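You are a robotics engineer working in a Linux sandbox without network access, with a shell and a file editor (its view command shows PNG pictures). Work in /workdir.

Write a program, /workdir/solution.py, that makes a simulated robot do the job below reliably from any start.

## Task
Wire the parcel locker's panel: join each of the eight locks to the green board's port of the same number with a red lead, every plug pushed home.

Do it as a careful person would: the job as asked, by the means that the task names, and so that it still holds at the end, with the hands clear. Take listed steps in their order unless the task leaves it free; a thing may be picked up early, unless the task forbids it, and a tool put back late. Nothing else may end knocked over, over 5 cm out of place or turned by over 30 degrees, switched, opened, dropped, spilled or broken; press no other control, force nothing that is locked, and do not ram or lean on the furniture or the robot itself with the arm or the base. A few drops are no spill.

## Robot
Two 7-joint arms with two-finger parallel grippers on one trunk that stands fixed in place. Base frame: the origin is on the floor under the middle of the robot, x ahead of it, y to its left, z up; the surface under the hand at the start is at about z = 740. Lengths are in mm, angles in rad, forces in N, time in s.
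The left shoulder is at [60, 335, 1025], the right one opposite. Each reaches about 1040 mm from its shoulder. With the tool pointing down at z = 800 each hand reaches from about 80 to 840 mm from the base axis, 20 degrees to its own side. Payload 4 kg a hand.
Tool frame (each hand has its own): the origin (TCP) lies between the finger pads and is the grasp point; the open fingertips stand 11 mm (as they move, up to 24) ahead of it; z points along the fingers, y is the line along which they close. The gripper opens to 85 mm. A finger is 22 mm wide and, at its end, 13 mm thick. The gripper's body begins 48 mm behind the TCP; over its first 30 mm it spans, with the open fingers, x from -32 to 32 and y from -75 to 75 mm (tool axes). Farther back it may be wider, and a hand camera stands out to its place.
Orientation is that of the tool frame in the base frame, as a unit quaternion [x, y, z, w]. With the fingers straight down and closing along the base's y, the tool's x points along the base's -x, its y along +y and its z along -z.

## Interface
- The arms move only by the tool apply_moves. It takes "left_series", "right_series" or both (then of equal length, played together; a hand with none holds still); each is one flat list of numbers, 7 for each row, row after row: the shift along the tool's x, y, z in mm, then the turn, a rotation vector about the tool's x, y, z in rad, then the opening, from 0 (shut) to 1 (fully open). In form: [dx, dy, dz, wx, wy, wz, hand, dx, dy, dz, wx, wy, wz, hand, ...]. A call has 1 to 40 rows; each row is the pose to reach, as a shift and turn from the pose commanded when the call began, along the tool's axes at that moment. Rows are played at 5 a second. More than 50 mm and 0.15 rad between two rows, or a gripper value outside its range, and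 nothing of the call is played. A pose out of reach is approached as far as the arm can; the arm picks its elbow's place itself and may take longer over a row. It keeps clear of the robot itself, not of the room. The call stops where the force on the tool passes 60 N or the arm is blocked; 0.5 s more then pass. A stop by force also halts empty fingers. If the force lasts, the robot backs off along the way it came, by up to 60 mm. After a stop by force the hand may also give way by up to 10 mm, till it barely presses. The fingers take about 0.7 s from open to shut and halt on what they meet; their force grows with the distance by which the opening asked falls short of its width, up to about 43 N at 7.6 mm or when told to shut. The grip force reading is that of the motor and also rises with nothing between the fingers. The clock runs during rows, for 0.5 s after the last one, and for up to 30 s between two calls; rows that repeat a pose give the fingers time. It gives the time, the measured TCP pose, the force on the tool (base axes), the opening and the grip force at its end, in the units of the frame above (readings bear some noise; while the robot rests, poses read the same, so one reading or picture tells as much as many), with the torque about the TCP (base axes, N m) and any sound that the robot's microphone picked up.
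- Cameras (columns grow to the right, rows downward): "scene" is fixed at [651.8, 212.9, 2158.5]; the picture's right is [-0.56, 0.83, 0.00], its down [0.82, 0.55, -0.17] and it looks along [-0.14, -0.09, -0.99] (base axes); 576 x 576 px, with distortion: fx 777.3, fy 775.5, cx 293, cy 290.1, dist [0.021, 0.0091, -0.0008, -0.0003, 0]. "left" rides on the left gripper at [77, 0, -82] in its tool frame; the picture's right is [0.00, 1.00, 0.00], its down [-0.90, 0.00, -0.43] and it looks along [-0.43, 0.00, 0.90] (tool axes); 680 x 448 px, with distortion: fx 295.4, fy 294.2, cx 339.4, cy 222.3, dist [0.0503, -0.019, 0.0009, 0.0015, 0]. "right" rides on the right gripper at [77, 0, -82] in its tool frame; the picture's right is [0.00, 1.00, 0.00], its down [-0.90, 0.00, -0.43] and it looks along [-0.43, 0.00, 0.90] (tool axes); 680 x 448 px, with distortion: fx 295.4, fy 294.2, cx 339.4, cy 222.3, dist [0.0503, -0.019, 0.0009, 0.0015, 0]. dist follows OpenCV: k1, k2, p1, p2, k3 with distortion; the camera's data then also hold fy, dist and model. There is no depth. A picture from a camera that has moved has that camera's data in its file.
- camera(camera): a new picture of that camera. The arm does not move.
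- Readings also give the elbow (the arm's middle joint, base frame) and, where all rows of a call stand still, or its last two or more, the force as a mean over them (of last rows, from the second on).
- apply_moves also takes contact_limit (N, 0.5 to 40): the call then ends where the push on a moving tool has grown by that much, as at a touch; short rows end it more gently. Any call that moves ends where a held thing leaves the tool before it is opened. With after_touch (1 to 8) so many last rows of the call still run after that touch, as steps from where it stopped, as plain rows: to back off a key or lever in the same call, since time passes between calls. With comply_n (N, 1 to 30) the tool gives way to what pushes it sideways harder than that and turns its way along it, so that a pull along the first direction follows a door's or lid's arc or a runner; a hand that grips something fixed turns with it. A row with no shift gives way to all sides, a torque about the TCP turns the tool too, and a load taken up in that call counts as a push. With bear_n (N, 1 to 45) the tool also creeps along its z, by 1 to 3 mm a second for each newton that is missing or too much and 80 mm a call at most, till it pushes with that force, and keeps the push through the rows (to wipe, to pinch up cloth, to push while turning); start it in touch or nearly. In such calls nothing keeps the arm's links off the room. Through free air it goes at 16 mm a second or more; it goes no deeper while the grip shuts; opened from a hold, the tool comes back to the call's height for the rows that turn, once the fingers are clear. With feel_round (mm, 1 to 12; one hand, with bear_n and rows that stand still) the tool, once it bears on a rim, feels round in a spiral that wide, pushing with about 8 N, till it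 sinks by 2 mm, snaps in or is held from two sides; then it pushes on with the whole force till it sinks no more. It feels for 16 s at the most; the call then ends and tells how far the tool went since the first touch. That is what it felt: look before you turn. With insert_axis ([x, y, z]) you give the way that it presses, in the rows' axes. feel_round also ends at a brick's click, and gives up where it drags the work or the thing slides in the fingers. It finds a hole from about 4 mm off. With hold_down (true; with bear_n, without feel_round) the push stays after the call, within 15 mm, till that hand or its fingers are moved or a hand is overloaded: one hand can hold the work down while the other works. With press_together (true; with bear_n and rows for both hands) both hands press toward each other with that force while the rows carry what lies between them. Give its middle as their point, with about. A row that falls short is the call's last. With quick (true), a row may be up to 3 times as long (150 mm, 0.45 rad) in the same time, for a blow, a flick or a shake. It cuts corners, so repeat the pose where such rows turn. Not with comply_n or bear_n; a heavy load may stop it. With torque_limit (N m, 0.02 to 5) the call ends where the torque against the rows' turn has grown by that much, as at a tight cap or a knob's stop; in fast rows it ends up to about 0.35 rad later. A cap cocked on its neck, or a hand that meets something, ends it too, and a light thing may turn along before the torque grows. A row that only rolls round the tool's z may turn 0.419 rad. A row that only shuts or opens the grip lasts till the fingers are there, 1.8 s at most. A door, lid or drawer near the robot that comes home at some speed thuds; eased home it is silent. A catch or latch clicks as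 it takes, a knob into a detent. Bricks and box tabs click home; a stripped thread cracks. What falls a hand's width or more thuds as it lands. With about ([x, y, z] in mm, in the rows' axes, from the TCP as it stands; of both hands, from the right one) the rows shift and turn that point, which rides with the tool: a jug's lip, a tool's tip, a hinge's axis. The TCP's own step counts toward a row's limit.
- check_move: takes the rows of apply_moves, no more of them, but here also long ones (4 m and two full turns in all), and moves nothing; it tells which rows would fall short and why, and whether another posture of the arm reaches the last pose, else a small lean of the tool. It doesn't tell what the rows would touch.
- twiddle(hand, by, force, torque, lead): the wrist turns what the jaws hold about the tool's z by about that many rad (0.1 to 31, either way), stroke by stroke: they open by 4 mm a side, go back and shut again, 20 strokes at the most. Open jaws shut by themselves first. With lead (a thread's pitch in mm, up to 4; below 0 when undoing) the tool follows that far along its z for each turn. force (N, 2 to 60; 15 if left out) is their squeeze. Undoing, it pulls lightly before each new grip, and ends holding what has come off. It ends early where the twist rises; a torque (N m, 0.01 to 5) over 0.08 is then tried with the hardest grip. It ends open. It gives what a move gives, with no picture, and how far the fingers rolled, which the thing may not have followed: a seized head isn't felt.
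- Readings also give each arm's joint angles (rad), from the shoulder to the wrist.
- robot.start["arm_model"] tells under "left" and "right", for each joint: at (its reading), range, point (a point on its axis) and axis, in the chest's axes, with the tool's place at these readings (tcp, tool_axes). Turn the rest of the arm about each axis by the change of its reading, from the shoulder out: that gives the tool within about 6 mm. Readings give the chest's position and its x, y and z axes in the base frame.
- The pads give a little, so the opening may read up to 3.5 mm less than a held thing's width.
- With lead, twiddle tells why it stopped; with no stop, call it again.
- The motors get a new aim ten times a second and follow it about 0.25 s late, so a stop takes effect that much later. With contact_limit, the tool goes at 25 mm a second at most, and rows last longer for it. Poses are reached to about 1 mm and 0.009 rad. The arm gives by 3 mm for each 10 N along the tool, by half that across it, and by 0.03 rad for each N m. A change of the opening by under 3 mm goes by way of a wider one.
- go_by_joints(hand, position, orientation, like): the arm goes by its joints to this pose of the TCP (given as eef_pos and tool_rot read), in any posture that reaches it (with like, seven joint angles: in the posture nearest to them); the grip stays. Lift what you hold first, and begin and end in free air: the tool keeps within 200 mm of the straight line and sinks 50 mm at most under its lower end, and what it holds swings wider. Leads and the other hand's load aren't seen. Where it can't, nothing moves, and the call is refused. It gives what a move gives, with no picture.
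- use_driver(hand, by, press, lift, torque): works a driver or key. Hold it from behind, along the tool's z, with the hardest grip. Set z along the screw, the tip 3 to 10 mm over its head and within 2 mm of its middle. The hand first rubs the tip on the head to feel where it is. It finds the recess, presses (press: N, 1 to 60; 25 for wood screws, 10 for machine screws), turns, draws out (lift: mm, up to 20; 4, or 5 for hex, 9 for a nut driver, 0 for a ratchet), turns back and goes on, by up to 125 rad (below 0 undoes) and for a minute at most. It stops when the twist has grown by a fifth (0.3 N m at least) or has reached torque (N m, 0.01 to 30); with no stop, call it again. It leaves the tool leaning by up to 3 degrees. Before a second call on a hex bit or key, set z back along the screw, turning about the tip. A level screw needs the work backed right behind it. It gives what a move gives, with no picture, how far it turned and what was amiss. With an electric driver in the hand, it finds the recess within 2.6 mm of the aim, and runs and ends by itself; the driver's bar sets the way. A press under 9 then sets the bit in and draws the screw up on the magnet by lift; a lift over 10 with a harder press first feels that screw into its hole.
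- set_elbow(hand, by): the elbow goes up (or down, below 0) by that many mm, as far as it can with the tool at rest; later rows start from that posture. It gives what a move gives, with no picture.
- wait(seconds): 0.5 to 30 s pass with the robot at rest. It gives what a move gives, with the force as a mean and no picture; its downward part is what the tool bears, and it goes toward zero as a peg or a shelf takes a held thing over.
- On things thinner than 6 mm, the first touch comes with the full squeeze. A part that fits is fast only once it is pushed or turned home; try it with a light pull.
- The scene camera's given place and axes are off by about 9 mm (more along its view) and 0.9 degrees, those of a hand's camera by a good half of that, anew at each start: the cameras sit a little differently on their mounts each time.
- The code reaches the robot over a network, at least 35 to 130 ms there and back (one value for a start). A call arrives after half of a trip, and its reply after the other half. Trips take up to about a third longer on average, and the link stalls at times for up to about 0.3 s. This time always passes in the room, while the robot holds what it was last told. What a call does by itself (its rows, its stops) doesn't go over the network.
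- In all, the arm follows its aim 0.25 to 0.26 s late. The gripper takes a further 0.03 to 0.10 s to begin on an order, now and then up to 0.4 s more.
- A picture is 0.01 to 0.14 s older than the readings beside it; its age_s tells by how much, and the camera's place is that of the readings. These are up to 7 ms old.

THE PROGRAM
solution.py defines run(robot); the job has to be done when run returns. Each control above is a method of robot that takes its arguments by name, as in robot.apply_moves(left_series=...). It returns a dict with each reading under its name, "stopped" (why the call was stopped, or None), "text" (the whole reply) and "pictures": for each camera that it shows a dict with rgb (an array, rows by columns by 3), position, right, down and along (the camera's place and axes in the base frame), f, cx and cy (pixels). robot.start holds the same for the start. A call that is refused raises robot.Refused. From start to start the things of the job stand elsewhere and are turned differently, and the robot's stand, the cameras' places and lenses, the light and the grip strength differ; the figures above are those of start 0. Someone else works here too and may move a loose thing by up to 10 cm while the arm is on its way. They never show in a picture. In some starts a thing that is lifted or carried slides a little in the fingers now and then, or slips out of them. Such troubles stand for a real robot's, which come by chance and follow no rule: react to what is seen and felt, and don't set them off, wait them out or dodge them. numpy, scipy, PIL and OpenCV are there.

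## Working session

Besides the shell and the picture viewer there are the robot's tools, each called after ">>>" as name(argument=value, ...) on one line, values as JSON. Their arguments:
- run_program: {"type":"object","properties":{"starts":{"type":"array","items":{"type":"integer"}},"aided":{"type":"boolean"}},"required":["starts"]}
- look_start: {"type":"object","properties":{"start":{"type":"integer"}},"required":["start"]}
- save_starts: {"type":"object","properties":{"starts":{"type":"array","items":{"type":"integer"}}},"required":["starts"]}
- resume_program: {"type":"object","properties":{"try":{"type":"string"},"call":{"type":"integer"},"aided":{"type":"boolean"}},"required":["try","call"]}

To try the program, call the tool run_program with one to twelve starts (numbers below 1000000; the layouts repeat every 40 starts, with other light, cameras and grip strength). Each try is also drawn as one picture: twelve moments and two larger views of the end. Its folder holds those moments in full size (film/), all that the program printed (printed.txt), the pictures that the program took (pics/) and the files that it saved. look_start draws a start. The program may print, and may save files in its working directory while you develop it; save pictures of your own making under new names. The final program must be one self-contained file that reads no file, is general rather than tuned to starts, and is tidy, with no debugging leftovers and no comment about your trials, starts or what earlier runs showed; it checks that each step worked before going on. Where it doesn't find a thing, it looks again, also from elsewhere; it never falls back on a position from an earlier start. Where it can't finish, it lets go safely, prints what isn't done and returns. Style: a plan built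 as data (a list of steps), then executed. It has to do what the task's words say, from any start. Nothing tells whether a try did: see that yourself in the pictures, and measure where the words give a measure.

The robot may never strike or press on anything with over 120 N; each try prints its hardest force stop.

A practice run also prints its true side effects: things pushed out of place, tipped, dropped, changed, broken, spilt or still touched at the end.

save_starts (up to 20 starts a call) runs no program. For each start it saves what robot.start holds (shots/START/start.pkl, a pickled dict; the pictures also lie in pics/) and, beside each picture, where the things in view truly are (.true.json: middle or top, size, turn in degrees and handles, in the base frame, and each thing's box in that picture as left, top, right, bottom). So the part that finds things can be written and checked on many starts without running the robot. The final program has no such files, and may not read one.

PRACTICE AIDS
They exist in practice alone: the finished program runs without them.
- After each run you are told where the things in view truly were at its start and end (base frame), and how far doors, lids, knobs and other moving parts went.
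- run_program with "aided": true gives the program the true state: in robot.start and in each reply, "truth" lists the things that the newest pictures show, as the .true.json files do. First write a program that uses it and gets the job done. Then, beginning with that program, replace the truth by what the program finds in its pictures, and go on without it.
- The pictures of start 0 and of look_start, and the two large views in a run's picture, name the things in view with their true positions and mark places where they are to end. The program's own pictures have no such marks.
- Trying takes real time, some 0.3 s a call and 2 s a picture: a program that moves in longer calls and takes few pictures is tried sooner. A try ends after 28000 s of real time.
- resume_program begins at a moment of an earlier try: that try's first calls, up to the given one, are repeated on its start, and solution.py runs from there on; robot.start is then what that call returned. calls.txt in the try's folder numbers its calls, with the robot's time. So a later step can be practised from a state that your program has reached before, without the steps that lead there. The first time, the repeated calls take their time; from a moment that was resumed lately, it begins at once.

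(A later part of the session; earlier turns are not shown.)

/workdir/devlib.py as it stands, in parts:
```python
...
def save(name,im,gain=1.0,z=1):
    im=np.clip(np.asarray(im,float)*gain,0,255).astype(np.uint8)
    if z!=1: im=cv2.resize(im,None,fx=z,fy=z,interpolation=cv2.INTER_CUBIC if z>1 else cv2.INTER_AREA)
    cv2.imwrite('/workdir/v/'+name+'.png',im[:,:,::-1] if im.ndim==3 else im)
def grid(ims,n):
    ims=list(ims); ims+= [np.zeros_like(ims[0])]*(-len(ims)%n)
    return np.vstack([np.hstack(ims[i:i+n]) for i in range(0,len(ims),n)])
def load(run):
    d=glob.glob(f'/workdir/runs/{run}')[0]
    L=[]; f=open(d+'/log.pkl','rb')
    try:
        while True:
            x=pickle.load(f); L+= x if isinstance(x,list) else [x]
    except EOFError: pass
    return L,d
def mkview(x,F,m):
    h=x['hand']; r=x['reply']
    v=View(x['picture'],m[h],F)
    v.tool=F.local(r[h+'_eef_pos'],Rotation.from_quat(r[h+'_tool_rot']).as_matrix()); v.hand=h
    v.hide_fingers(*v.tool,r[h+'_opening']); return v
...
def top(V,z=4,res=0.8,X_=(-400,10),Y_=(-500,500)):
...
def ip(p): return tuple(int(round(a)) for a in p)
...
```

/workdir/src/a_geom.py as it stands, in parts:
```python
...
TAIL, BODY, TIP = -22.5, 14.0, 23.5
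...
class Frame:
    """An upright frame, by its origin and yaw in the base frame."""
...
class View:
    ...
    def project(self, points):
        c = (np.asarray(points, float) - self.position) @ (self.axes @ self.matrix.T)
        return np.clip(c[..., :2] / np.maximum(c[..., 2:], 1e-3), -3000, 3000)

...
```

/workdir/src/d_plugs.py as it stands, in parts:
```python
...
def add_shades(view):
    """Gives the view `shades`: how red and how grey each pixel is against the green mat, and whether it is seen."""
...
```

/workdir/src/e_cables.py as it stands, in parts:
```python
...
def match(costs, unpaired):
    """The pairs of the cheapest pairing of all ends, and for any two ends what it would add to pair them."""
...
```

```bash
cd /workdir; grep -v "^  c\|^  pic" runs/008_start1/dev.txt | cut -c1-330
```

```text
SCENE 0 c24 pics 8..15 ends 16 dt 21  12(-85,-271,7|16)-13(-97,-225,7|16) 11/59 ; 10(-69,-41,7|-19)-11(-53,3,7|-19) 11/58 ; 8(-113,101,7|-5)-14(-110,148,7|-4) 11/55 ; 7(-47,-141,7|19)-9(-63,-97,7|20) 13/57 ; 5(-187,55,7|5)-15(-187,101,6|-180) 60/47 ; 3(-167,273,7|22)-6(-150,230,7|22) 7/60 ; 1(-54,373,6|-11)-4(-64,327,7|-11) 8/60
TAKE c24 10 [-69.  -40.7   7.1] hd -19 pitch -1 cost 0.1 right yaw -19 tilt 10 shift -5.0 side 0 open 25
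INSERT ('lock', 5) [-5.4  0.  21.5] [-98.5  -0.   17.4]
   >> ['heard: snap']
SCENE 1 c49 pics 19..26 ends 16 dt 23  12(-98,-226,7|16)-14(-84,-271,7|15) 12/60 ; 9(-114,101,7|-4)-13(-110,148,7|-4) 12/60 ; 8(-187,55,7|5)-15(-187,101,6|180) 60/52 ; 7(-46,-142,7|20)-11(-64,-97,7|21) 13/60 ; 5(-168,273,7|23)-6(-150,229,7|23) 6/60 ; 3(-64,327,7|-11)-4(-54,373,6|-11) 10/60 ; 1(-198,-345,7|18)-2(-213,-298,7|21) 2
TAKE c49 10 [-48.1   4.6   6.8] hd 29 pitch -3 cost 0.2 right yaw 29 tilt 10 shift -5.0 side 0 open 25
INSERT ('port', 5) [-3.8 -0.  21.2] [-98.3   0.   18.6]
   >> ['heard: snap']
SCENE 2 c74 pics 30..37 ends 16 dt 21  12(-97,-226,7|16)-13(-84,-271,7|16) 10/60 ; 9(-113,101,7|-4)-14(-110,148,7|-4) 11/60 ; 8(-187,55,7|5)-15(-186,101,6|180) 60/49 ; 7(-47,-142,7|20)-11(-64,-97,7|20) 12/60 ; 6(-168,273,7|22)-10(-150,230,7|23) 6/60 ; 4(-54,373,7|-11)-5(-64,327,7|-12) 9/60 ; 2(-214,-298,7|21)-3(-198,-345,7|19) 2
TAKE c74 8 [-186.7   55.5    6.5] hd 5 pitch 0 cost 0.1 left yaw 5 tilt 10 shift -5.0 side 0 open 25
INSERT ('port', 4) [-5.   0.  21.2] [-98.5   0.   17.2]
   >> ['heard: snap']
SCENE 3 c99 pics 41..48 ends 16 dt 21  13(-97,-225,7|16)-15(-84,-271,7|16) 11/60 ; 11(-113,102,7|-3)-14(-110,148,7|-4) 11/60 ; 9(-47,-141,7|20)-12(-64,-97,7|21) 12/60 ; 8(-168,273,7|22)-10(-150,230,7|23) 8/60 ; 6(-54,373,7|-11)-7(-64,327,7|-12) 9/60 ; 4(-214,-298,7|21)-5(-198,-345,7|18) 22/60 ; P5-L5 13/60 ; P4-3(-178,136,7|43) 
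TAKE c99 3 [-177.5  136.2    6.8] hd 43 pitch 0 cost 1.1 left yaw 55 tilt 6 shift -7.5 side -2 open 25
INSERT ('lock', 4) [-7.3  0.  20.6] [-99.4   0.   11.1]
   >> ['heard: snap']
SCENE 4 c124 pics 52..59 ends 16 dt 19  13(-97,-225,7|16)-14(-84,-271,7|16) 12/60 ; 11(-82,96,7|-0)-15(-110,148,8|-3) 10/60 ; 10(-46,-141,7|20)-12(-64,-97,7|21) 17/60 ; 7(-64,327,7|-12)-8(-54,373,7|-11) 10/60 ; 6(-168,273,7|22)-9(-150,230,7|22) 8/60 ; 4(-213,-298,7|22)-5(-198,-345,7|18) 22/60 ; P5-L5 15/60 ; P4-L4 14/60
TAKE c124 15 [-109.7  148.4    7.6] hd -3 pitch 0 cost 1.6 left yaw -3 tilt 10 shift -5.0 side 0 open 25
INSERT ('lock', 3) [-5.2  0.  21.4] [-98.4   0.   17.9]
TROUBLE c137 the plug did not snap home
   >> ['heard: pop']
SCENE 5 c152 pics 64..71 ends 16 dt 14 FILLDIFF {('lock', 4)} 12(-97,-225,7|16)-14(-84,-271,7|16) 10/60 ; 10(-65,147,7|-2)-13(-96,251,7|21) 11/60 ; 9(-47,-141,7|21)-11(-64,-97,7|20) 13/60 ; 6(-64,327,6|-11)-7(-54,373,6|-11) 9/60 ; 4(-213,-298,7|21)-5(-198,-345,7|18) 21/60 ; 3(-149,224,7|21)-8(-167,273,7|22) 8/60 ; P5-L5 13/60 ; 
TAKE c152 9 [ -46.8 -141.5    6.7] hd 21 pitch -1 cost 3.1 right yaw 21 tilt 10 shift -2.5 side 2 open 21
INSERT ('lock', 6) [-2.8 -0.  21.2] [-98.3  -0.   18.2]
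   >> ['heard: snap']
SCENE 6 c177 pics 75..82 ends 16 dt 20  11(-97,-226,7|16)-13(-84,-271,7|16) 8/60 ; 10(-65,147,7|-2)-12(-95,251,7|21) 11/60 ; 8(-53,373,6|-11)-9(-64,327,7|-11) 8/60 ; 5(-213,-298,7|21)-6(-198,-345,7|18) 23/60 ; 4(-149,224,7|21)-7(-167,273,7|22) 11/60 ; L6-14(-45,-88,7|14) 12/12 ; P5-L5 13/12 ; P4-15(-117,229,8|64) 20/60
TAKE c177 14 [-45.3 -88.4   7. ] hd 14 pitch -2 cost 0.1 right yaw 14 tilt 10 shift -5.0 side 0 open 25
INSERT ('port', 6) [-4.9 -0.  21.5] [-98.3   0.   18.3]
   >> ['heard: snap']
SCENE 7 c202 pics 86..93 ends 16 dt 20  13(-97,-226,7|16)-14(-84,-271,7|15) 10/60 ; 11(-66,147,7|-2)-12(-96,251,7|20) 10/60 ; 8(-54,373,7|-12)-9(-64,327,7|-11) 10/60 ; 6(-214,-298,7|21)-7(-198,-345,7|18) 23/60 ; 5(-149,224,7|21)-10(-168,273,7|22) 7/60 ; P6-L6 13/24 ; P5-L5 12/24 ; P4-15(-117,229,7|64) 19/60
TAKE c202 11 [-65.7 147.2   7. ] hd -2 pitch -2 cost 0.1 left yaw -2 tilt 10 shift -5.0 side 0 open 25
INSERT ('port', 3) [-7.4 -0.  21.9] [-98.4   0.   17.7]
   >> ['heard: snap']
SCENE 8 c227 pics 97..104 ends 16 dt 18  12(-97,-225,7|16)-13(-84,-271,7|16) 12/60 ; 9(-148,220,7|24)-11(-168,273,7|22) 8/60 ; 8(-64,327,7|-12)-10(-54,373,7|-11) 10/60 ; 6(-198,-345,7|18)-7(-214,-298,7|21) 22/60 ; P6-L6 14/25 ; P5-L5 13/25 ; P4-15(-117,228,7|67) 21/18 ; P3-14(-95,252,7|24) 13/18
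TAKE c227 14 [-95.5 252.    6.7] hd 24 pitch -1 cost 25.4 left yaw 24 tilt 10 shift -5.0 side -2 open 30
INSERT ('lock', 3) [-4.5  0.  21.5] [-98.3   0.   18.6]
   >> ['heard: snap']
SCENE 9 c252 pics 108..115 ends 16 dt 19  13(-97,-225,7|16)-14(-85,-271,7|15) 12/60 ; 10(-54,373,7|-11)-11(-64,327,7|-11) 9/60 ; 8(-198,-345,7|18)-9(-213,-298,7|21) 19/60 ; 7(-146,216,7|20)-12(-168,273,7|23) 8/60 ; P6-L6 12/24 ; P5-L5 12/24 ; P4-15(-44,201,6|46) 21/60 ; P3-L3 11/60
TAKE c252 13 [ -96.8 -225.3    7. ] hd 16 pitch -2 cost 2.3 right yaw 28 tilt 6 shift -7.5 side -2 open 21
INSERT ('port', 7) [-9.7  0.  21.1] [-99.4   0.   11.4]
   >> ['heard: snap']
SCENE 10 c277 pics 119..126 ends 16 dt 17 FILLDIFF {('lock', 6)} 10(-182,-205,7|29)-12(-181,-348,6|1) 7/60 ; 8(-64,327,7|-11)-9(-54,373,7|-11) 10/60 ; 7(-146,216,7|20)-11(-168,273,7|23) 7/60 ; P7-13(-59,-285,7|-14) 14/17 ; P6-15(-16,-236,39|-7) 28/50 ; P5-L5 13/17 ; P4-14(-44,202,6|46) 20/39 ; P3-L3 12/39
TAKE c277 13 [ -58.6 -285.3    7. ] hd -14 pitch -2 cost 0.1 right yaw -14 tilt 10 shift -5.0 side 0 open 25
INSERT ('lock', 7) [-4.2 -0.  21.4] [-98.4   0.   17.9]
   >> ['heard: snap']
SCENE 11 c302 pics 130..137 ends 16 dt 21  12(-172,-353,6|-17)-13(-131,-234,8|12) 8/60 ; 9(-64,327,7|-12)-10(-54,373,6|-11) 10/60 ; 8(-146,216,7|20)-11(-168,273,7|22) 9/60 ; P7-L7 15/40 ; P6-15(-16,-236,40|-7) 26/51 ; P5-L5 14/40 ; P4-14(-44,202,6|46) 21/38 ; P3-L3 10/38
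TAKE c302 9 [-64.3 327.    6.6] hd -12 pitch -2 cost 0.1 left yaw -12 tilt 10 shift -5.0 side 0 open 25
INSERT ('port', 2) [-4.3 -0.  21.2] [-98.3   0.   18.1]
   >> ['heard: snap']
SCENE 12 c327 pics 141..148 ends 16 dt 19  11(-172,-353,6|-16)-13(-131,-234,8|12) 9/60 ; 10(-146,216,7|20)-12(-153,235,8|7) 9/60 ; P7-L7 15/41 ; P6-15(-16,-236,39|-6) 28/51 ; P5-L5 13/41 ; P4-14(-44,201,6|46) 21/60 ; P3-L3 12/60 ; P2-9(-57,359,6|50) 11/60
TAKE c327 9 [-57.2 358.5   6.4] hd 50 pitch -3 cost 0.7 left yaw 50 tilt 15 shift -5.0 side 0 open 25
INSERT ('lock', 2) [-5.4  0.  23.1] [-96.5  -0.   26.4]
   >> ['heard: snap']
SCENE 13 c352 pics 152..159 ends 16 dt 20  11(-172,-353,6|-17)-12(-131,-234,8|11) 10/60 ; 10(-146,216,7|20)-13(-153,236,7|7) 9/60 ; P7-L7 14/41 ; P6-15(-16,-236,39|-6) 28/51 ; P5-L5 13/41 ; P4-14(-44,202,6|46) 21/60 ; P3-L3 11/60 ; P2-L2 12/60
TAKE c352 11 [-172.3 -352.7    6.3] hd -17 pitch -1 cost 0.1 right yaw -17 tilt 10 shift -5.0 side 0 open 25
INSERT ('lock', 8) [-5.6 -0.  21.4] [-98.5  -0.   17. ]
   >> ['heard: snap']
SCENE 14 c377 pics 163..170 ends 16 dt 18  11(-146,216,8|20)-13(-153,236,8|7) 10/60 ; L8-12(-131,-234,8|12) 11/60 ; P7-L7 14/42 ; P6-15(-16,-236,39|-6) 30/48 ; P5-L5 16/42 ; P4-14(-44,202,7|46) 20/60 ; P3-L3 11/60 ; P2-L2 12/60
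TAKE c377 12 [-131.2 -233.8    7.7] hd 12 pitch -2 cost 12.1 right yaw 0 tilt 6 shift -7.5 side -6 open 36
TROUBLE c382 the fingers did not get the plug alone
SCENE 15 c395 pics 172..179 ends 16 dt 15  11(-146,216,7|20)-13(-153,236,7|7) 10/60 ; L8-12(-135,-220,7|57) 10/60 ; P7-L7 13/60 ; P6-15(-16,-236,39|-6) 27/53 ; P5-L5 15/53 ; P4-14(-44,201,6|46) 19/58 ; P3-L3 10/58 ; P2-L2 12/60
TAKE c395 12 [-134.5 -220.1    6.7] hd 57 pitch 0 cost 3.5 right yaw 45 tilt 10 shift -2.5 side 2 open 25
INSERT ('port', 8) [-2.5 -0.  21.2] [-98.4  -0.   17.9]
   >> ['heard: snap']
SCENE 16 c420 pics 183..190 ends 16 dt 16  12(-146,216,8|19)-14(-152,236,8|7) 8/60 ; P8-L8 12/60 ; P7-L7 13/38 ; P6-15(-16,-236,40|-8) 26/20 ; P5-L5 15/20 ; P4-13(-44,202,7|46) 22/60 ; P3-L3 12/60 ; P2-L2 13/60
TAKE c420 14 [-152.4  235.7    7.7] hd 7 pitch -0 cost 18.9 left yaw 31 tilt 6 shift -7.5 side 6 open 18
TROUBLE c425 the fingers did not get the plug alone
SCENE 17 c438 pics 192..199 ends 16 dt 15  12(-144,214,8|17)-13(-155,250,7|13) 7/60 ; P8-L8 12/60 ; P7-L7 14/38 ; P6-15(-16,-236,39|-6) 28/21 ; P5-L5 13/21 ; P4-14(-44,201,7|46) 19/60 ; P3-L3 11/60 ; P2-L2 11/60
TAKE c438 13 [-154.9  249.7    7.4] hd 13 pitch -0 cost 9.3 left yaw 13 tilt 10 shift -5.0 side 0 open 21
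INSERT ('lock', 1) [-5.2 -0.  22.1] [-98.5   0.   17.2]
   >> ['heard: snap']
SCENE 18 c463 pics 203..210 ends 16 dt 12  L1-13(-117,215,7|-46) 9/60 ; P8-L8 13/60 ; P7-L7 15/38 ; P6-15(-16,-236,39|-7) 26/52 ; P5-L5 15/38 ; P4-14(-44,201,6|46) 20/60 ; P3-L3 10/60 ; P2-L2 13/60
TAKE c463 13 [-116.6  215.1    6.8] hd -46 pitch -1 cost 11.4 left yaw -34 tilt 10 shift -5.0 side 0 open 18
TROUBLE c468 the fingers did not get the plug alone
SCENE 19 c481 pics 212..219 ends 16 dt 10  L1-13(-110,221,7|-53) 11/60 ; P8-L8 13/60 ; P7-L7 13/38 ; P6-15(-17,-236,40|-8) 29/16 ; P5-L5 14/16 ; P4-14(-42,200,6|44) 19/60 ; P3-L3 13/60 ; P2-L2 15/60
TAKE c481 13 [-110.3  221.2    7. ] hd -53 pitch -1 cost 9.6 left yaw 283 tilt 6 shift -10.0 side 2 open 30
INSERT ('port', 1) [-10.2   0.   20.8] [-99.5   0.   10.3]
   >> ['heard: snap']
SCENE 20 c506 pics 223..230 ends 16 dt 11 FILLDIFF {('lock', 3)} P8-L8 13/60 ; P7-L7 15/42 ; P6-14(-17,-236,39|-7) 30/48 ; P5-L5 16/42 ; P4-13(-41,200,6|44) 19/11 ; P3-15(-20,240,39|22) 30/11 ; P2-L2 13/60 ; P1-L1 15/60
END real 2182
```

```bash
cd /workdir; cat >> devlib.py <<'EOF'
COL=[(255,255,0),(0,255,255),(0,0,255),(255,0,255),(255,255,255),(0,255,0),(0,0,0),(255,140,0)]
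class Run:
    def __init__(self,run):
        L,self.dir=load(run); self.L=L
        self.pics={x['n']:x for x in L if x['kind']=='pic'}; self.scenes=[x for x in L if x['kind']=='scene']
    def view(self,n,shades=True):
        x=self.pics[n]; p=dict(x['picture']); p['rgb']=cv2.imdecode(p['rgb'],cv2.IMREAD_COLOR)
        v=mkview(dict(x,picture=p),Frame(*x['frame']),{x['hand']:x['mount']}); v.n=n; v.opening=x['reply'][x['hand']+'_opening']
        return add_shades(v) if shades else v
    def views(self,k): return [self.view(n) for n in self.scenes[k]['pics']]
    def rgb(self,n):
        im=cv2.imdecode(self.pics[n]['picture']['rgb'],cv2.IMREAD_COLOR).astype(float); return np.clip(im*150/np.percentile(im[:250,:,1],60),0,255)
    def draw(self,k,X_=(-300,10),Y_=(-460,460),res=0.8,S=None,z=4):
        s=self.scenes[k]; im,px=top(self.views(k),z,res,X_,Y_)
        ends=s['ends'] if S is None else [(e.plug,e.socket) for e in S.ends]; leads=s['leads'] if S is None else S.leads
        for j,l in enumerate(leads):
            if l[1] is not None: cv2.polylines(im,[(px(l[1])*8).astype(np.int32)],False,COL[j%8],1,cv2.LINE_AA,3)
        for i,(p,so) in enumerate(ends):
            cv2.arrowedLine(im,ip(px(p[0]+TAIL*p[1])),ip(px(p[0]+TIP*p[1])),(255,255,0) if so is None else (255,255,255),1)
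            if so is None: cv2.putText(im,str(i),ip(px(p[0])+[8,0]),0,0.4,(255,255,255),1)
        return im
EOF
awk '/^TAKE c124/,/^SCENE 5/' runs/008_start1/dev.txt | cut -c1-150
cat > t5.py <<'EOF'
exec(open('devlib.py').read())
R=Run('008_start1')
save('a',grid([R.rgb(n)[:,100:580] for n in (60,61,62,63)]+[R.rgb(n)[:,100:580] for n in (124,229)],3),z=1.2)
EOF
python3 t5.py
```

```text
TAKE c124 15 [-109.7  148.4    7.6] hd -3 pitch 0 cost 1.6 left yaw -3 tilt 10 shift -5.0 side 0 open 25
  pic 60 left
  c127 t=278.3 l [-118.9  148.4   48.5] e [-0.3  0.9 -1.8] r [ 2 -6  1] F [-0.9 -0.1  0.8] o 24.8 0.0 
  c128 t=280.7 l [-118.7  147.7   25.8] e [0. 0. 0.] r [0 0 0] F [-0.2  0.8  1.1] o 24.8 0.1 stopped in row 7 (left hand): the force on the tool chang
  c129 t=282.3 l [-118.6  147.6   26.1] e [ 0.1 -0.1  0.3] r [0 0 0] F [0.1 0.3 0.3] o 12.8 42.5 
INSERT ('lock', 3) [-5.2  0.  21.4] [-98.4   0.   17.9]
  c130 t=283.8 l [-117.6  147.8   82.4] e [1.1 0.1 0.3] r [0 0 0] F [ 0.  -0.2 -0.7] o 12.8 42.1 
  pic 61 left
  c132 t=286.2 l [-36.4 238.4  57.3] e [0.1 1.4 1.2] r [ 1 -2 -6] F [-1.4 -1.7  0.2] o 12.8 42.8 
  c133 t=287.0 l [-35.5 237.1  55.7] e [-0.   1.2  0.9] r [ 1 -4 -6] F [-0.4 -1.4  0.4] o 12.8 42.9 
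  pic 62 left
  c135 t=289.9 l [-26.9 236.5  55.5] e [0. 0. 0.] r [0 0 0] F [-2.1  0.2  1.9] o 12.8 42.4 stopped in row 10 (left hand): the force on the tool change
  pic 63 left
  c137 t=292.1 l [-51.7 235.7  55.8] e [ 0.8 -1.3 -0.3] r [ 0 -4  4] F [ 0.6 -1.  -0.5] o 12.8 43.4 
TROUBLE c137 the plug did not snap home
  c138 t=293.4 l [-109.1  235.5   55.8] e [ 0.9 -1.5 -0.3] r [ 0 -4  2] F [ 0.8 -1.9 -0.6] o 12.8 43.0 
  c139 t=295.7 l [-107.9  235.2   26.3] e [0. 0. 0.] r [0 0 0] F [ 0.9 -0.9  1.4] o 12.8 43.0 stopped in row 7 (left hand): the force on the tool chan
  c140 t=297.9 l [-109.5  234.   124. ] e [-1.6 -1.2 -1. ] r [ 0 -2  2] F [ 1.7 -1.5 -2.1] o 27.0 1.1 
   >> ['heard: pop']
SCENE 5 c152 pics 64..71 ends 16 dt 14 FILLDIFF {('lock', 4)} 12(-97,-225,7|16)-14(-84,-271,7|16) 10/60 ; 10(-65,147,7|-2)-13(-96,251,7|21) 11/60 ; 9(
```

View /workdir/v/a.png

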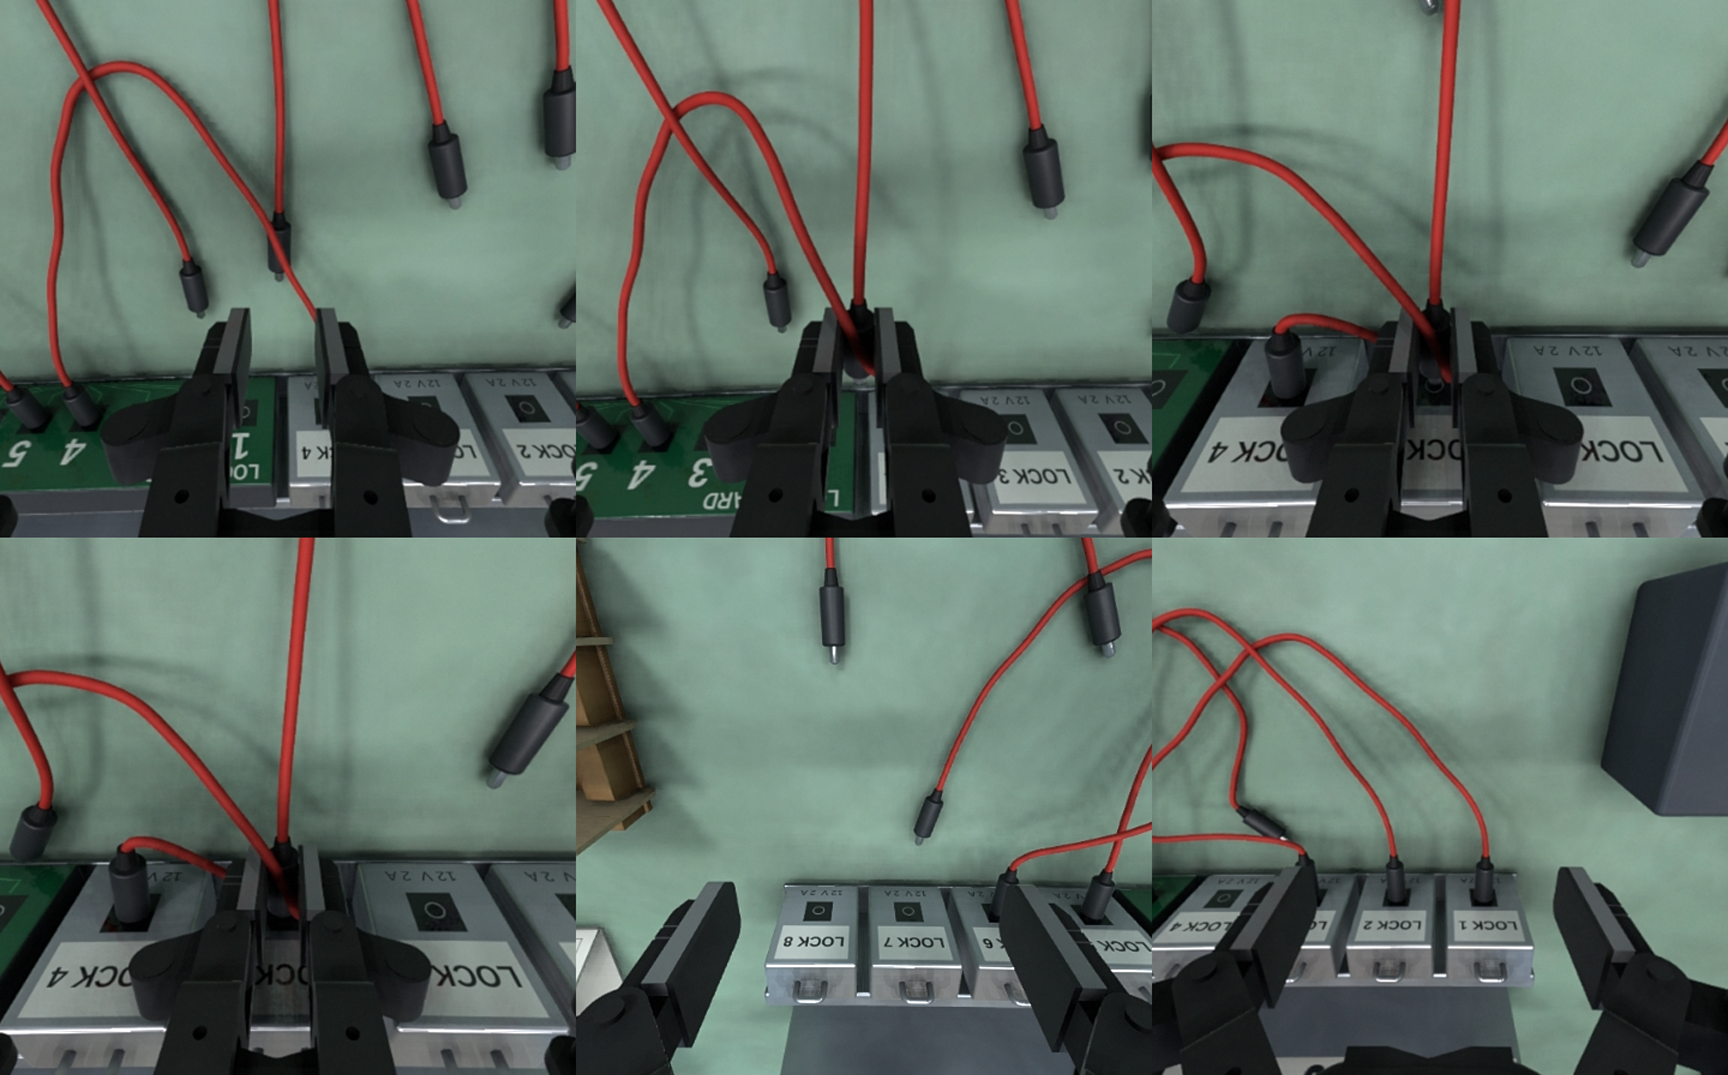

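```bash
cd /workdir; cat > show.py <<'EOF'
import sys
exec(open('/workdir/devlib.py').read())
R=Run(sys.argv[1]); ks=[int(k) for k in sys.argv[2].split(',')]
Y_=tuple(float(a) for a in sys.argv[3].split(',')) if len(sys.argv)>3 else (-460,460)
res=float(sys.argv[4]) if len(sys.argv)>4 else 1.0
ims=[]
for k in ks:
    im=R.draw(k,(-320,10),Y_,res); cv2.putText(im,str(k),(5,im.shape[0]-8),0,0.7,(255,255,0),2); ims.append(im)
save('a',grid(ims,max(1,int(1900//ims[0].shape[1]))))
EOF
python3 show.py 008_start1 0,4,9,10,19,20; cat > brief.sh <<'EOF'
grep -v "^  c\|^  pic\|heard: snap'\]" /workdir/runs/$1/dev.txt | awk '/^SCENE/{s=$1" "$2" "$3" n="$7; if($0~/FILLDIFF/){match($0,/FILLDIFF [^}]*}/); s=s" "substr($0,RSTART,RLENGTH)}; n=split($0,a," ; "); for(i=1;i<=n;i++){m=split(a[i],b," "); split(b[m],c,"/"); if(c[1]>35||c[2]<12||b[m-1]~/^[PL][0-9]-[0-9]/) s=s" "b[m-1]" "b[m]}; print s; next} /^INSERT/{next} {print}' | cut -c1-${2:-200}
EOF
sh brief.sh 008_start22
```

```text
unwind right True [ 2.4 -0.4  1.6  1.4  0.4  1.7  2.4] [-0.5  0.6 -0.8  1.3  0.4  1.4  2.9] 12.9
SCENE 0 c25 n=16 10(-130,-31,7|15)-13(-110,-83,7|15) 13/7 6(-110,-159,7|-13)-12(-100,-134,7|-11) 10/7
TAKE c25 7 [-72.1  71.8   6.8] hd 9 pitch -2 cost 0.1 left yaw 9 tilt 10 shift -5.0 side 0 open 25
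SCENE 1 c50 n=16 11(-130,-31,7|15)-13(-110,-83,7|15) 10/8 8(-110,-158,7|-13)-10(-100,-134,7|-11) 10/8 L4-9(-57,25,6|-31) 10/60
TAKE c50 9 [-57.1  24.6   6.3] hd -31 pitch -2 cost 0.6 right yaw -31 tilt 10 shift -5.0 side 0 open 25
SCENE 2 c75 n=16 10(-130,-31,7|15)-13(-110,-83,7|15) 10/11 7(-110,-159,7|-13)-11(-100,-134,7|-11) 9/11
TAKE c75 13 [-109.5  -82.6    6.7] hd 15 pitch -2 cost 0.1 right yaw 15 tilt 10 shift -5.0 side 0 open 25
SCENE 3 c100 n=16 L5-11(-124,-21,7|25) 12/60
TAKE c100 11 [-123.6  -21.     6.9] hd 25 pitch -1 cost 0.1 right yaw 25 tilt 10 shift -5.0 side 0 open 25
SCENE 4 c125 n=16
TAKE c125 9 [-70.9 123.6   6.3] hd -34 pitch -2 cost 0.9 left yaw -34 tilt 15 shift -5.0 side 0 open 25
SCENE 5 c150 n=16 P4-L4 13/9 P3-14(-43,164,7|-26) 14/9
TAKE c150 14 [-43.2 164.1   6.7] hd -26 pitch -1 cost 2.5 left yaw -26 tilt 6 shift -7.5 side 4 open 36
TROUBLE c163 the plug did not snap home
   >> ['heard: pop']
SCENE 6 c178 n=16 FILLDIFF {('lock', 4)} P4-15(-203,255,6|99) 20/15 P3-4(-101,235,7|37) 14/15
TAKE c178 4 [-100.9  234.8    6.6] hd 37 pitch -2 cost 0.1 left yaw 37 tilt 10 shift -5.0 side 0 open 25
SCENE 7 c203 n=16 P4-15(-203,255,7|98) 19/11 P3-L3 14/11
TAKE c203 9 [ -82.  -217.3    6.9] hd -19 pitch -1 cost 0.1 right yaw -19 tilt 10 shift -5.0 side 0 open 25
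SCENE 8 c228 n=16 P6-7(-88,-261,7|-49) 13/22 P4-15(-203,255,7|98) 20/11 P3-L3 15/11
TAKE c228 7 [ -88.2 -260.6    7. ] hd -49 pitch -2 cost 0.1 right yaw -49 tilt 10 shift -5.0 side 0 open 25
SCENE 9 c253 n=16 P4-15(-203,255,6|98) 18/10 P3-L3 14/10
TAKE c253 9 [-167.8  188.8    6.9] hd 3 pitch 0 cost 0.1 left yaw 3 tilt 10 shift -5.0 side 0 open 25
SCENE 10 c278 n=16 L2-11(-155,124,7|-55) 11/60 P4-15(-81,329,7|74) 42/48
TAKE c278 11 [-155.2  123.9    6.9] hd -55 pitch -1 cost 14.3 right yaw -55 tilt 10 shift -2.5 side 0 open 18
TROUBLE c291 the plug did not snap home
SCENE 11 c306 n=16 L2-15(-104,77,14|-26) 13/53 P4-14(-83,319,9|71) 60/16
TAKE c306 15 [-104.3   76.7   13.6] hd -26 pitch 6 cost 3.5 left yaw -26 tilt 15 shift -7.5 side 2 open 21
SCENE 12 c331 n=16 P4-15(-76,316,6|68) 33/44
TAKE c331 11 [-120.1 -357.9    6.8] hd 29 pitch -1 cost 0.1 right yaw 29 tilt 10 shift -5.0 side 0 open 25
SCENE 13 c356 n=16 P7-11(-105,-338,6|-61) 11/19 P4-15(-76,316,6|67) 34/60
TAKE c356 11 [-104.7 -337.7    6.3] hd -61 pitch -3 cost 0.1 right yaw -61 tilt 10 shift -5.0 side 0 open 25
SCENE 14 c381 n=16 P4-15(-76,316,6|68) 34/36
TAKE c381 12 [-54.5 357.    6.5] hd 14 pitch -4 cost 0.7 left yaw 26 tilt 10 shift -5.0 side 0 open 25
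SCENE 15 c406 n=16 P4-15(-75,314,6|53) 36/50 P1-13(-80,359,6|58) 14/26
TAKE c406 13 [-79.9 359.1   6. ] hd 58 pitch -4 cost 0.3 left yaw 58 tilt 10 shift -5.0 side 0 open 21
SCENE 16 c431 n=16 P4-15(-75,314,6|53) 36/47
TAKE c431 14 [ -95.1 -155.8    6.4] hd -42 pitch -0 cost 17.4 right yaw -42 tilt 10 shift -5.0 side 0 open 25
TROUBLE c436 the fingers did not get the plug alone
SCENE 17 c449 n=16 P4-15(-75,314,6|53) 35/43
TAKE c449 14 [ -94.3 -156.4    6.5] hd -43 pitch -1 cost 16.8 right yaw -43 tilt 6 shift -7.5 side 6 open 18
TROUBLE c454 the fingers did not get the plug alone
SCENE 18 c467 n=16 P4-15(-75,314,6|53) 36/42
TAKE c467 13 [ -90.7 -152.4    7. ] hd -42 pitch -0 cost 16.3 right yaw -42 tilt 6 shift -7.5 side 0 open 18
TROUBLE c472 the fingers did not get the plug alone
SCENE 19 c485 n=16 P4-15(-75,314,6|52) 36/49
TAKE c485 13 [ -89.7 -150.9    6.7] hd -42 pitch 0 cost 17.6 right yaw -54 tilt 6 shift -7.5 side -2 open 18
TROUBLE c490 the fingers did not get the plug alone
SCENE 20 c503 n=16 P4-15(-75,314,5|53) 37/43
TAKE c503 13 [ -89.6 -151.1    6.2] hd -40 pitch -1 cost 16.9 right yaw -52 tilt 6 shift -7.5 side 0 open 18
TROUBLE c508 the fingers did not get the plug alone
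SCENE 21 c521 n=16 P4-15(-75,314,6|53) 39/42
TAKE c521 13 [ -89.6 -151.7    6.6] hd -40 pitch -1 cost 17.1 right yaw -52 tilt 6 shift -7.5 side 0 open 18
TROUBLE c526 the fingers did not get the plug alone
SCENE 22 c539 n=16 P4-15(-75,314,6|53) 37/48
TAKE c539 13 [ -89.7 -151.6    6.3] hd -40 pitch -1 cost 16.7 right yaw -40 tilt 6 shift -7.5 side -2 open 18
TROUBLE c544 the fingers did not get the plug alone
SCENE 23 c557 n=16 P4-15(-75,314,6|53) 39/41
TAKE c557 13 [ -89.9 -150.9    6.6] hd -40 pitch -1 cost 16.9 right yaw -52 tilt 6 shift -7.5 side 0 open 18
TROUBLE c562 the fingers did not get the plug alone
SCENE 24 c575 n=16 P4-15(-75,314,6|53) 35/54
TAKE c575 13 [ -89.9 -151.9    6.5] hd -40 pitch -1 cost 16.5 right yaw -40 tilt 6 shift -7.5 side -2 open 18
TROUBLE c580 the fingers did not get the plug alone
SCENE 25 c593 n=16 P4-15(-74,315,5|52) 39/39
TAKE c593 13 [ -89.6 -151.9    6.5] hd -39 pitch -2 cost 17.3 right yaw -51 tilt 6 shift -7.5 side 0 open 18
TROUBLE c598 the fingers did not get the plug alone
SCENE 26 c611 n=16 P4-15(-75,315,6|53) 38/48
END real 2493
```

View /workdir/v/a.png

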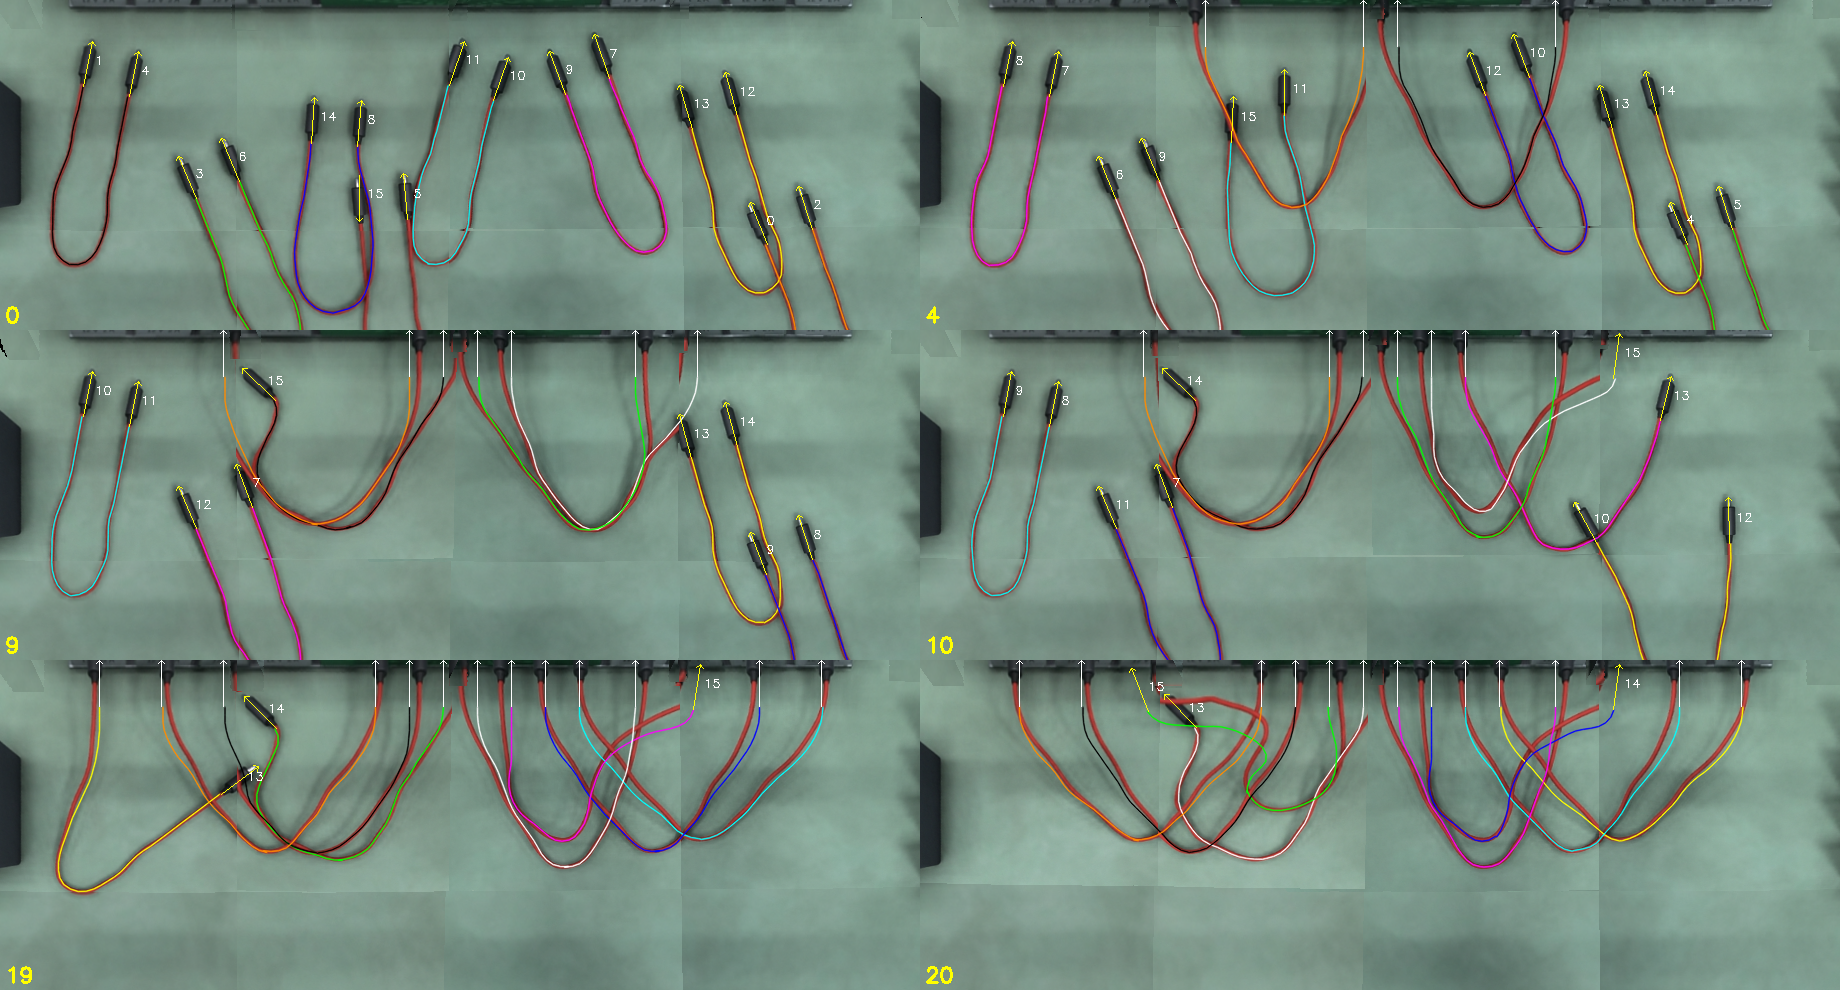

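```bash
cd /workdir; grep "pic \|TROUBLE" runs/008_start22/dev.txt | tr '\n' ' ' | sed 's/  pic//g; s/the plug did not snap home/NS/g; s/the fingers did not get the plug alone/FG/g; s/ left//g; s/ right//g' | cut -c1-700; echo; awk '/^TAKE c431/,/^SCENE 18/' runs/008_start22/dev.txt | cut -c1-130 | head -8; awk '/^TAKE c278/,/^SCENE 11/' runs/008_start22/dev.txt | cut -c1-130
cat > t5.py <<'EOF'
exec(open('devlib.py').read())
R=Run('008_start22')
save('a',grid([R.rgb(n)[:,100:580] for n in (71,72,73,127,128,130,195,204)],4),z=1)
EOF
python3 t5.py
```

```text
 16  17  18  27  28  29  38  39  40  49  50  51  60  61  62  71  72  73  74 TROUBLE c163 NS  83  84  85  94  95  96  105  106  107  116  117  118  127  128  129  130 TROUBLE c291 NS  139  140  141  150  151  152  161  162  163  172  173  174  183  184  185  194 TROUBLE c436 FG  203 TROUBLE c454 FG  212 TROUBLE c472 FG  221 TROUBLE c490 FG  230 TROUBLE c508 FG  239 TROUBLE c526 FG  248 TROUBLE c544 FG  257 TROUBLE c562 FG  266 TROUBLE c580 FG  275 TROUBLE c598 FG 

TAKE c431 14 [ -95.1 -155.8    6.4] hd -42 pitch -0 cost 17.4 right yaw -42 tilt 10 shift -5.0 side 0 open 25
  pic 194 right
  c434 t=881.5 r [-100.7 -150.3   50.6] e [-0.4 -0.2  1.8] r [ 1 -6  1] F [ 0.1 -0.3  0. ] o 25.0 0.0 
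  c435 t=883.2 r [-100.3 -150.6   37.1] e [0. 0. 0.] r [0 0 0] F [-0.8 -1.  -0.6] o 25.0 0.1 stopped in row 6 (right hand): the fo
  c436 t=884.8 r [-100.5 -151.5   37.1] e [-0.2 -0.9  0. ] r [-2  1  0] F [ 0.5 -0.3  0. ] o 2.4 40.5 
TROUBLE c436 the fingers did not get the plug alone
  c437 t=886.8 r [-101.3 -150.7  124.9] e [-1.  -0.1 -0.1] r [0 0 0] F [-0.6 -0.4  0.2] o 26.5 0.1 
SCENE 17 c449 pics 195..202 ends 16 dt 14  13(-81,-138,6|-49)-14(-94,-156,7|-43) 12/60 ; P7-L7 13/60 ; P6-L6 15/60 ; P5-L5 15/60 ;
TAKE c278 11 [-155.2  123.9    6.9] hd -55 pitch -1 cost 14.3 right yaw -55 tilt 10 shift -2.5 side 0 open 18
  pic 127 right
  c281 t=579.4 r [-159.9  127.8   50.5] e [-1.4 -3.   1.4] r [ 2 -5  5] F [-0.3 -0.4 -0.6] o 18.1 0.0 
  c282 t=581.7 r [-158.1  128.8   29.4] e [0. 0. 0.] r [0 0 0] F [ 0.1 -0.3  2.8] o 18.1 0.0 stopped in row 7 (right hand): the fo
  c283 t=583.1 r [-158.8  128.9   29.2] e [-0.7  0.1 -0.2] r [-1 -2 -2] F [ 2.5 -0.8  1.5] o 12.6 41.2 
INSERT ('port', 2) [-1.7 -0.  23.9] [-98.5  -0.   17.5]
  c284 t=584.6 r [-159.3  128.2   84.6] e [-1.2 -0.6 -0.6] r [0 0 0] F [ 0.4 -0.3 -0.6] o 12.6 41.1 
  pic 128 right
  c286 t=587.6 r [-35.8  85.6  58.6] e [-2.4  0.6 -0.6] r [-1 -2 -6] F [-0.4 -0.2 -1. ] o 12.6 41.1 
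  c287 t=588.4 r [-34.1  84.8  59.8] e [-1.7  0.1  0.1] r [-1 -2 -6] F [ 0.1  0.6 -0.7] o 12.6 40.5 
  pic 129 right
  c289 t=591.0 r [-28.2  84.9  59. ] e [0. 0. 0.] r [0 0 0] F [-1.6  0.1 -0.5] o 12.6 41.2 stopped in row 9 (right hand): the forc
  pic 130 right
  c291 t=593.0 r [-49.1  85.3  58.7] e [ 0.3  0.3 -0.5] r [-4 -4 -4] F [-0.1  0.1  0. ] o 12.6 41.0 
TROUBLE c291 the plug did not snap home
  c292 t=594.3 r [-109.1   85.2   58.8] e [ 0.9  0.2 -0.4] r [-1 -6 -6] F [1.3 0.3 0. ] o 12.6 40.8 
  c293 t=596.5 r [-109.4   84.4   29.5] e [0. 0. 0.] r [0 0 0] F [ 0.4 -0.5  2.9] o 12.6 40.4 stopped in row 8 (right hand): the f
  c294 t=598.9 r [-109.2   85.1  125. ] e [0.2 0.7 0. ] r [2 0 0] F [-0.  -0.7 -0.3] o 26.0 0.1 
SCENE 11 c306 pics 131..138 ends 16 dt 21  11(-54,357,6|14)-13(-66,400,6|16) 11/58 ; 9(-97,-399,6|29)-10(-120,-358,7|29) 14/59 ; 8
```

View /workdir/v/a.png

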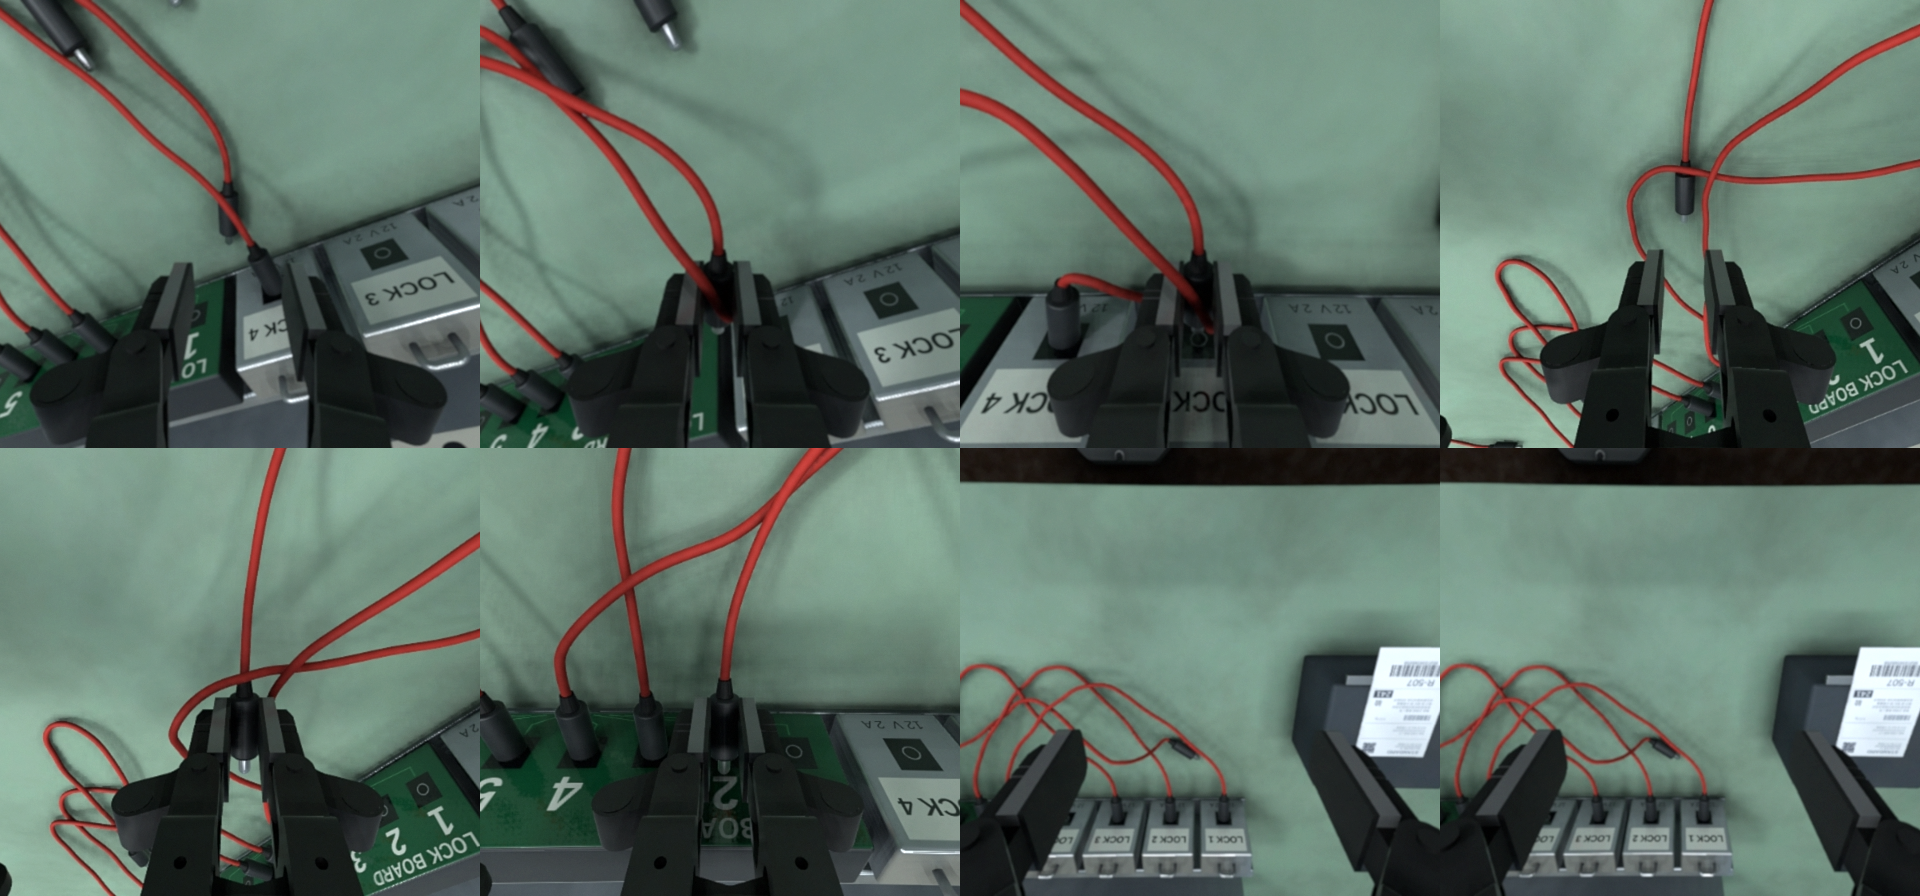

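```bash
cd /workdir; cat > t5.py <<'EOF'
exec(open('devlib.py').read())
rows=[[],[]]
for run in ('008_start22','008_start1'):
  R=Run(run)
  for x in [x for x in R.L if x['kind']=='held'][:12]:
    for r in (0,1):
        v=R.view(x['next']+r); p,a=v.tool; m=p+a@x['held'][0]; ax=a@x['held'][1]
        c=v.project(m); x0,y0=int(c[0])-19,int(c[1])-62
        im=np.clip(v.rgb[y0:y0+125,x0:x0+38]*1.9,0,255).astype(np.uint8); im=cv2.resize(im,None,fx=4,fy=4,interpolation=cv2.INTER_CUBIC)
        up=np.cross(ax,a[:,1]); up*=np.sign(up[2])
        for q in (m+TAIL*ax+2*up,m+BODY*ax+6*up,m+TIP*ax+2.7*up):
            y=(v.project(q)[1]-y0+0.5)*4; cv2.line(im,(0,int(y)),(45,int(y)),(255,255,0),1)
        rows[r].append(im)
save('a',np.vstack([np.hstack(rows[0][:12]),np.hstack(rows[1][:12]),np.hstack(rows[0][12:])]))
EOF
python3 t5.py; grep -h -B3 "heard: snap" runs/008_start*/dev.txt | grep "stopped" | cut -c1-95 | awk '{print $4,$5,$6}' | tr '\n' ' '
```

```text
[ -24.3 -175.6 [-22.9 -17.8 56.4] [-21.9 16.1 55.7] [-23.3 174.5 55. [ -20.7 -237.6 [-23.7 -51.8 56.2] [-25.1 50.4 56.6] [-21.9 236.2 56. [-25.8 -85.2 55. [ -21.6 -299.5 [-21.1 84.3 56.2] [-23. 298.4 56.6] [ -22.5 -361.5 [ -18.8 -119.9 [-22.4 360.2 56.7] [-28.2 117.9 54.7] [-23.8 175.1 55.4] [-23.3 17.4 55.4] [ -22.4 -174.7 [-23. -16.9 55.7] [-25.8 51.1 55.6] [-23.3 236.8 55.1] [-23. -50.8 55.3] [ -21.8 -237. [-23.4 299.3 55.5] [-23.8 84.9 56.6] [-22.9 -84.5 55.1] [ -20.4 -298.7 [-22.5 118.9 54.7] [-22.3 360.7 55.1] 
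```

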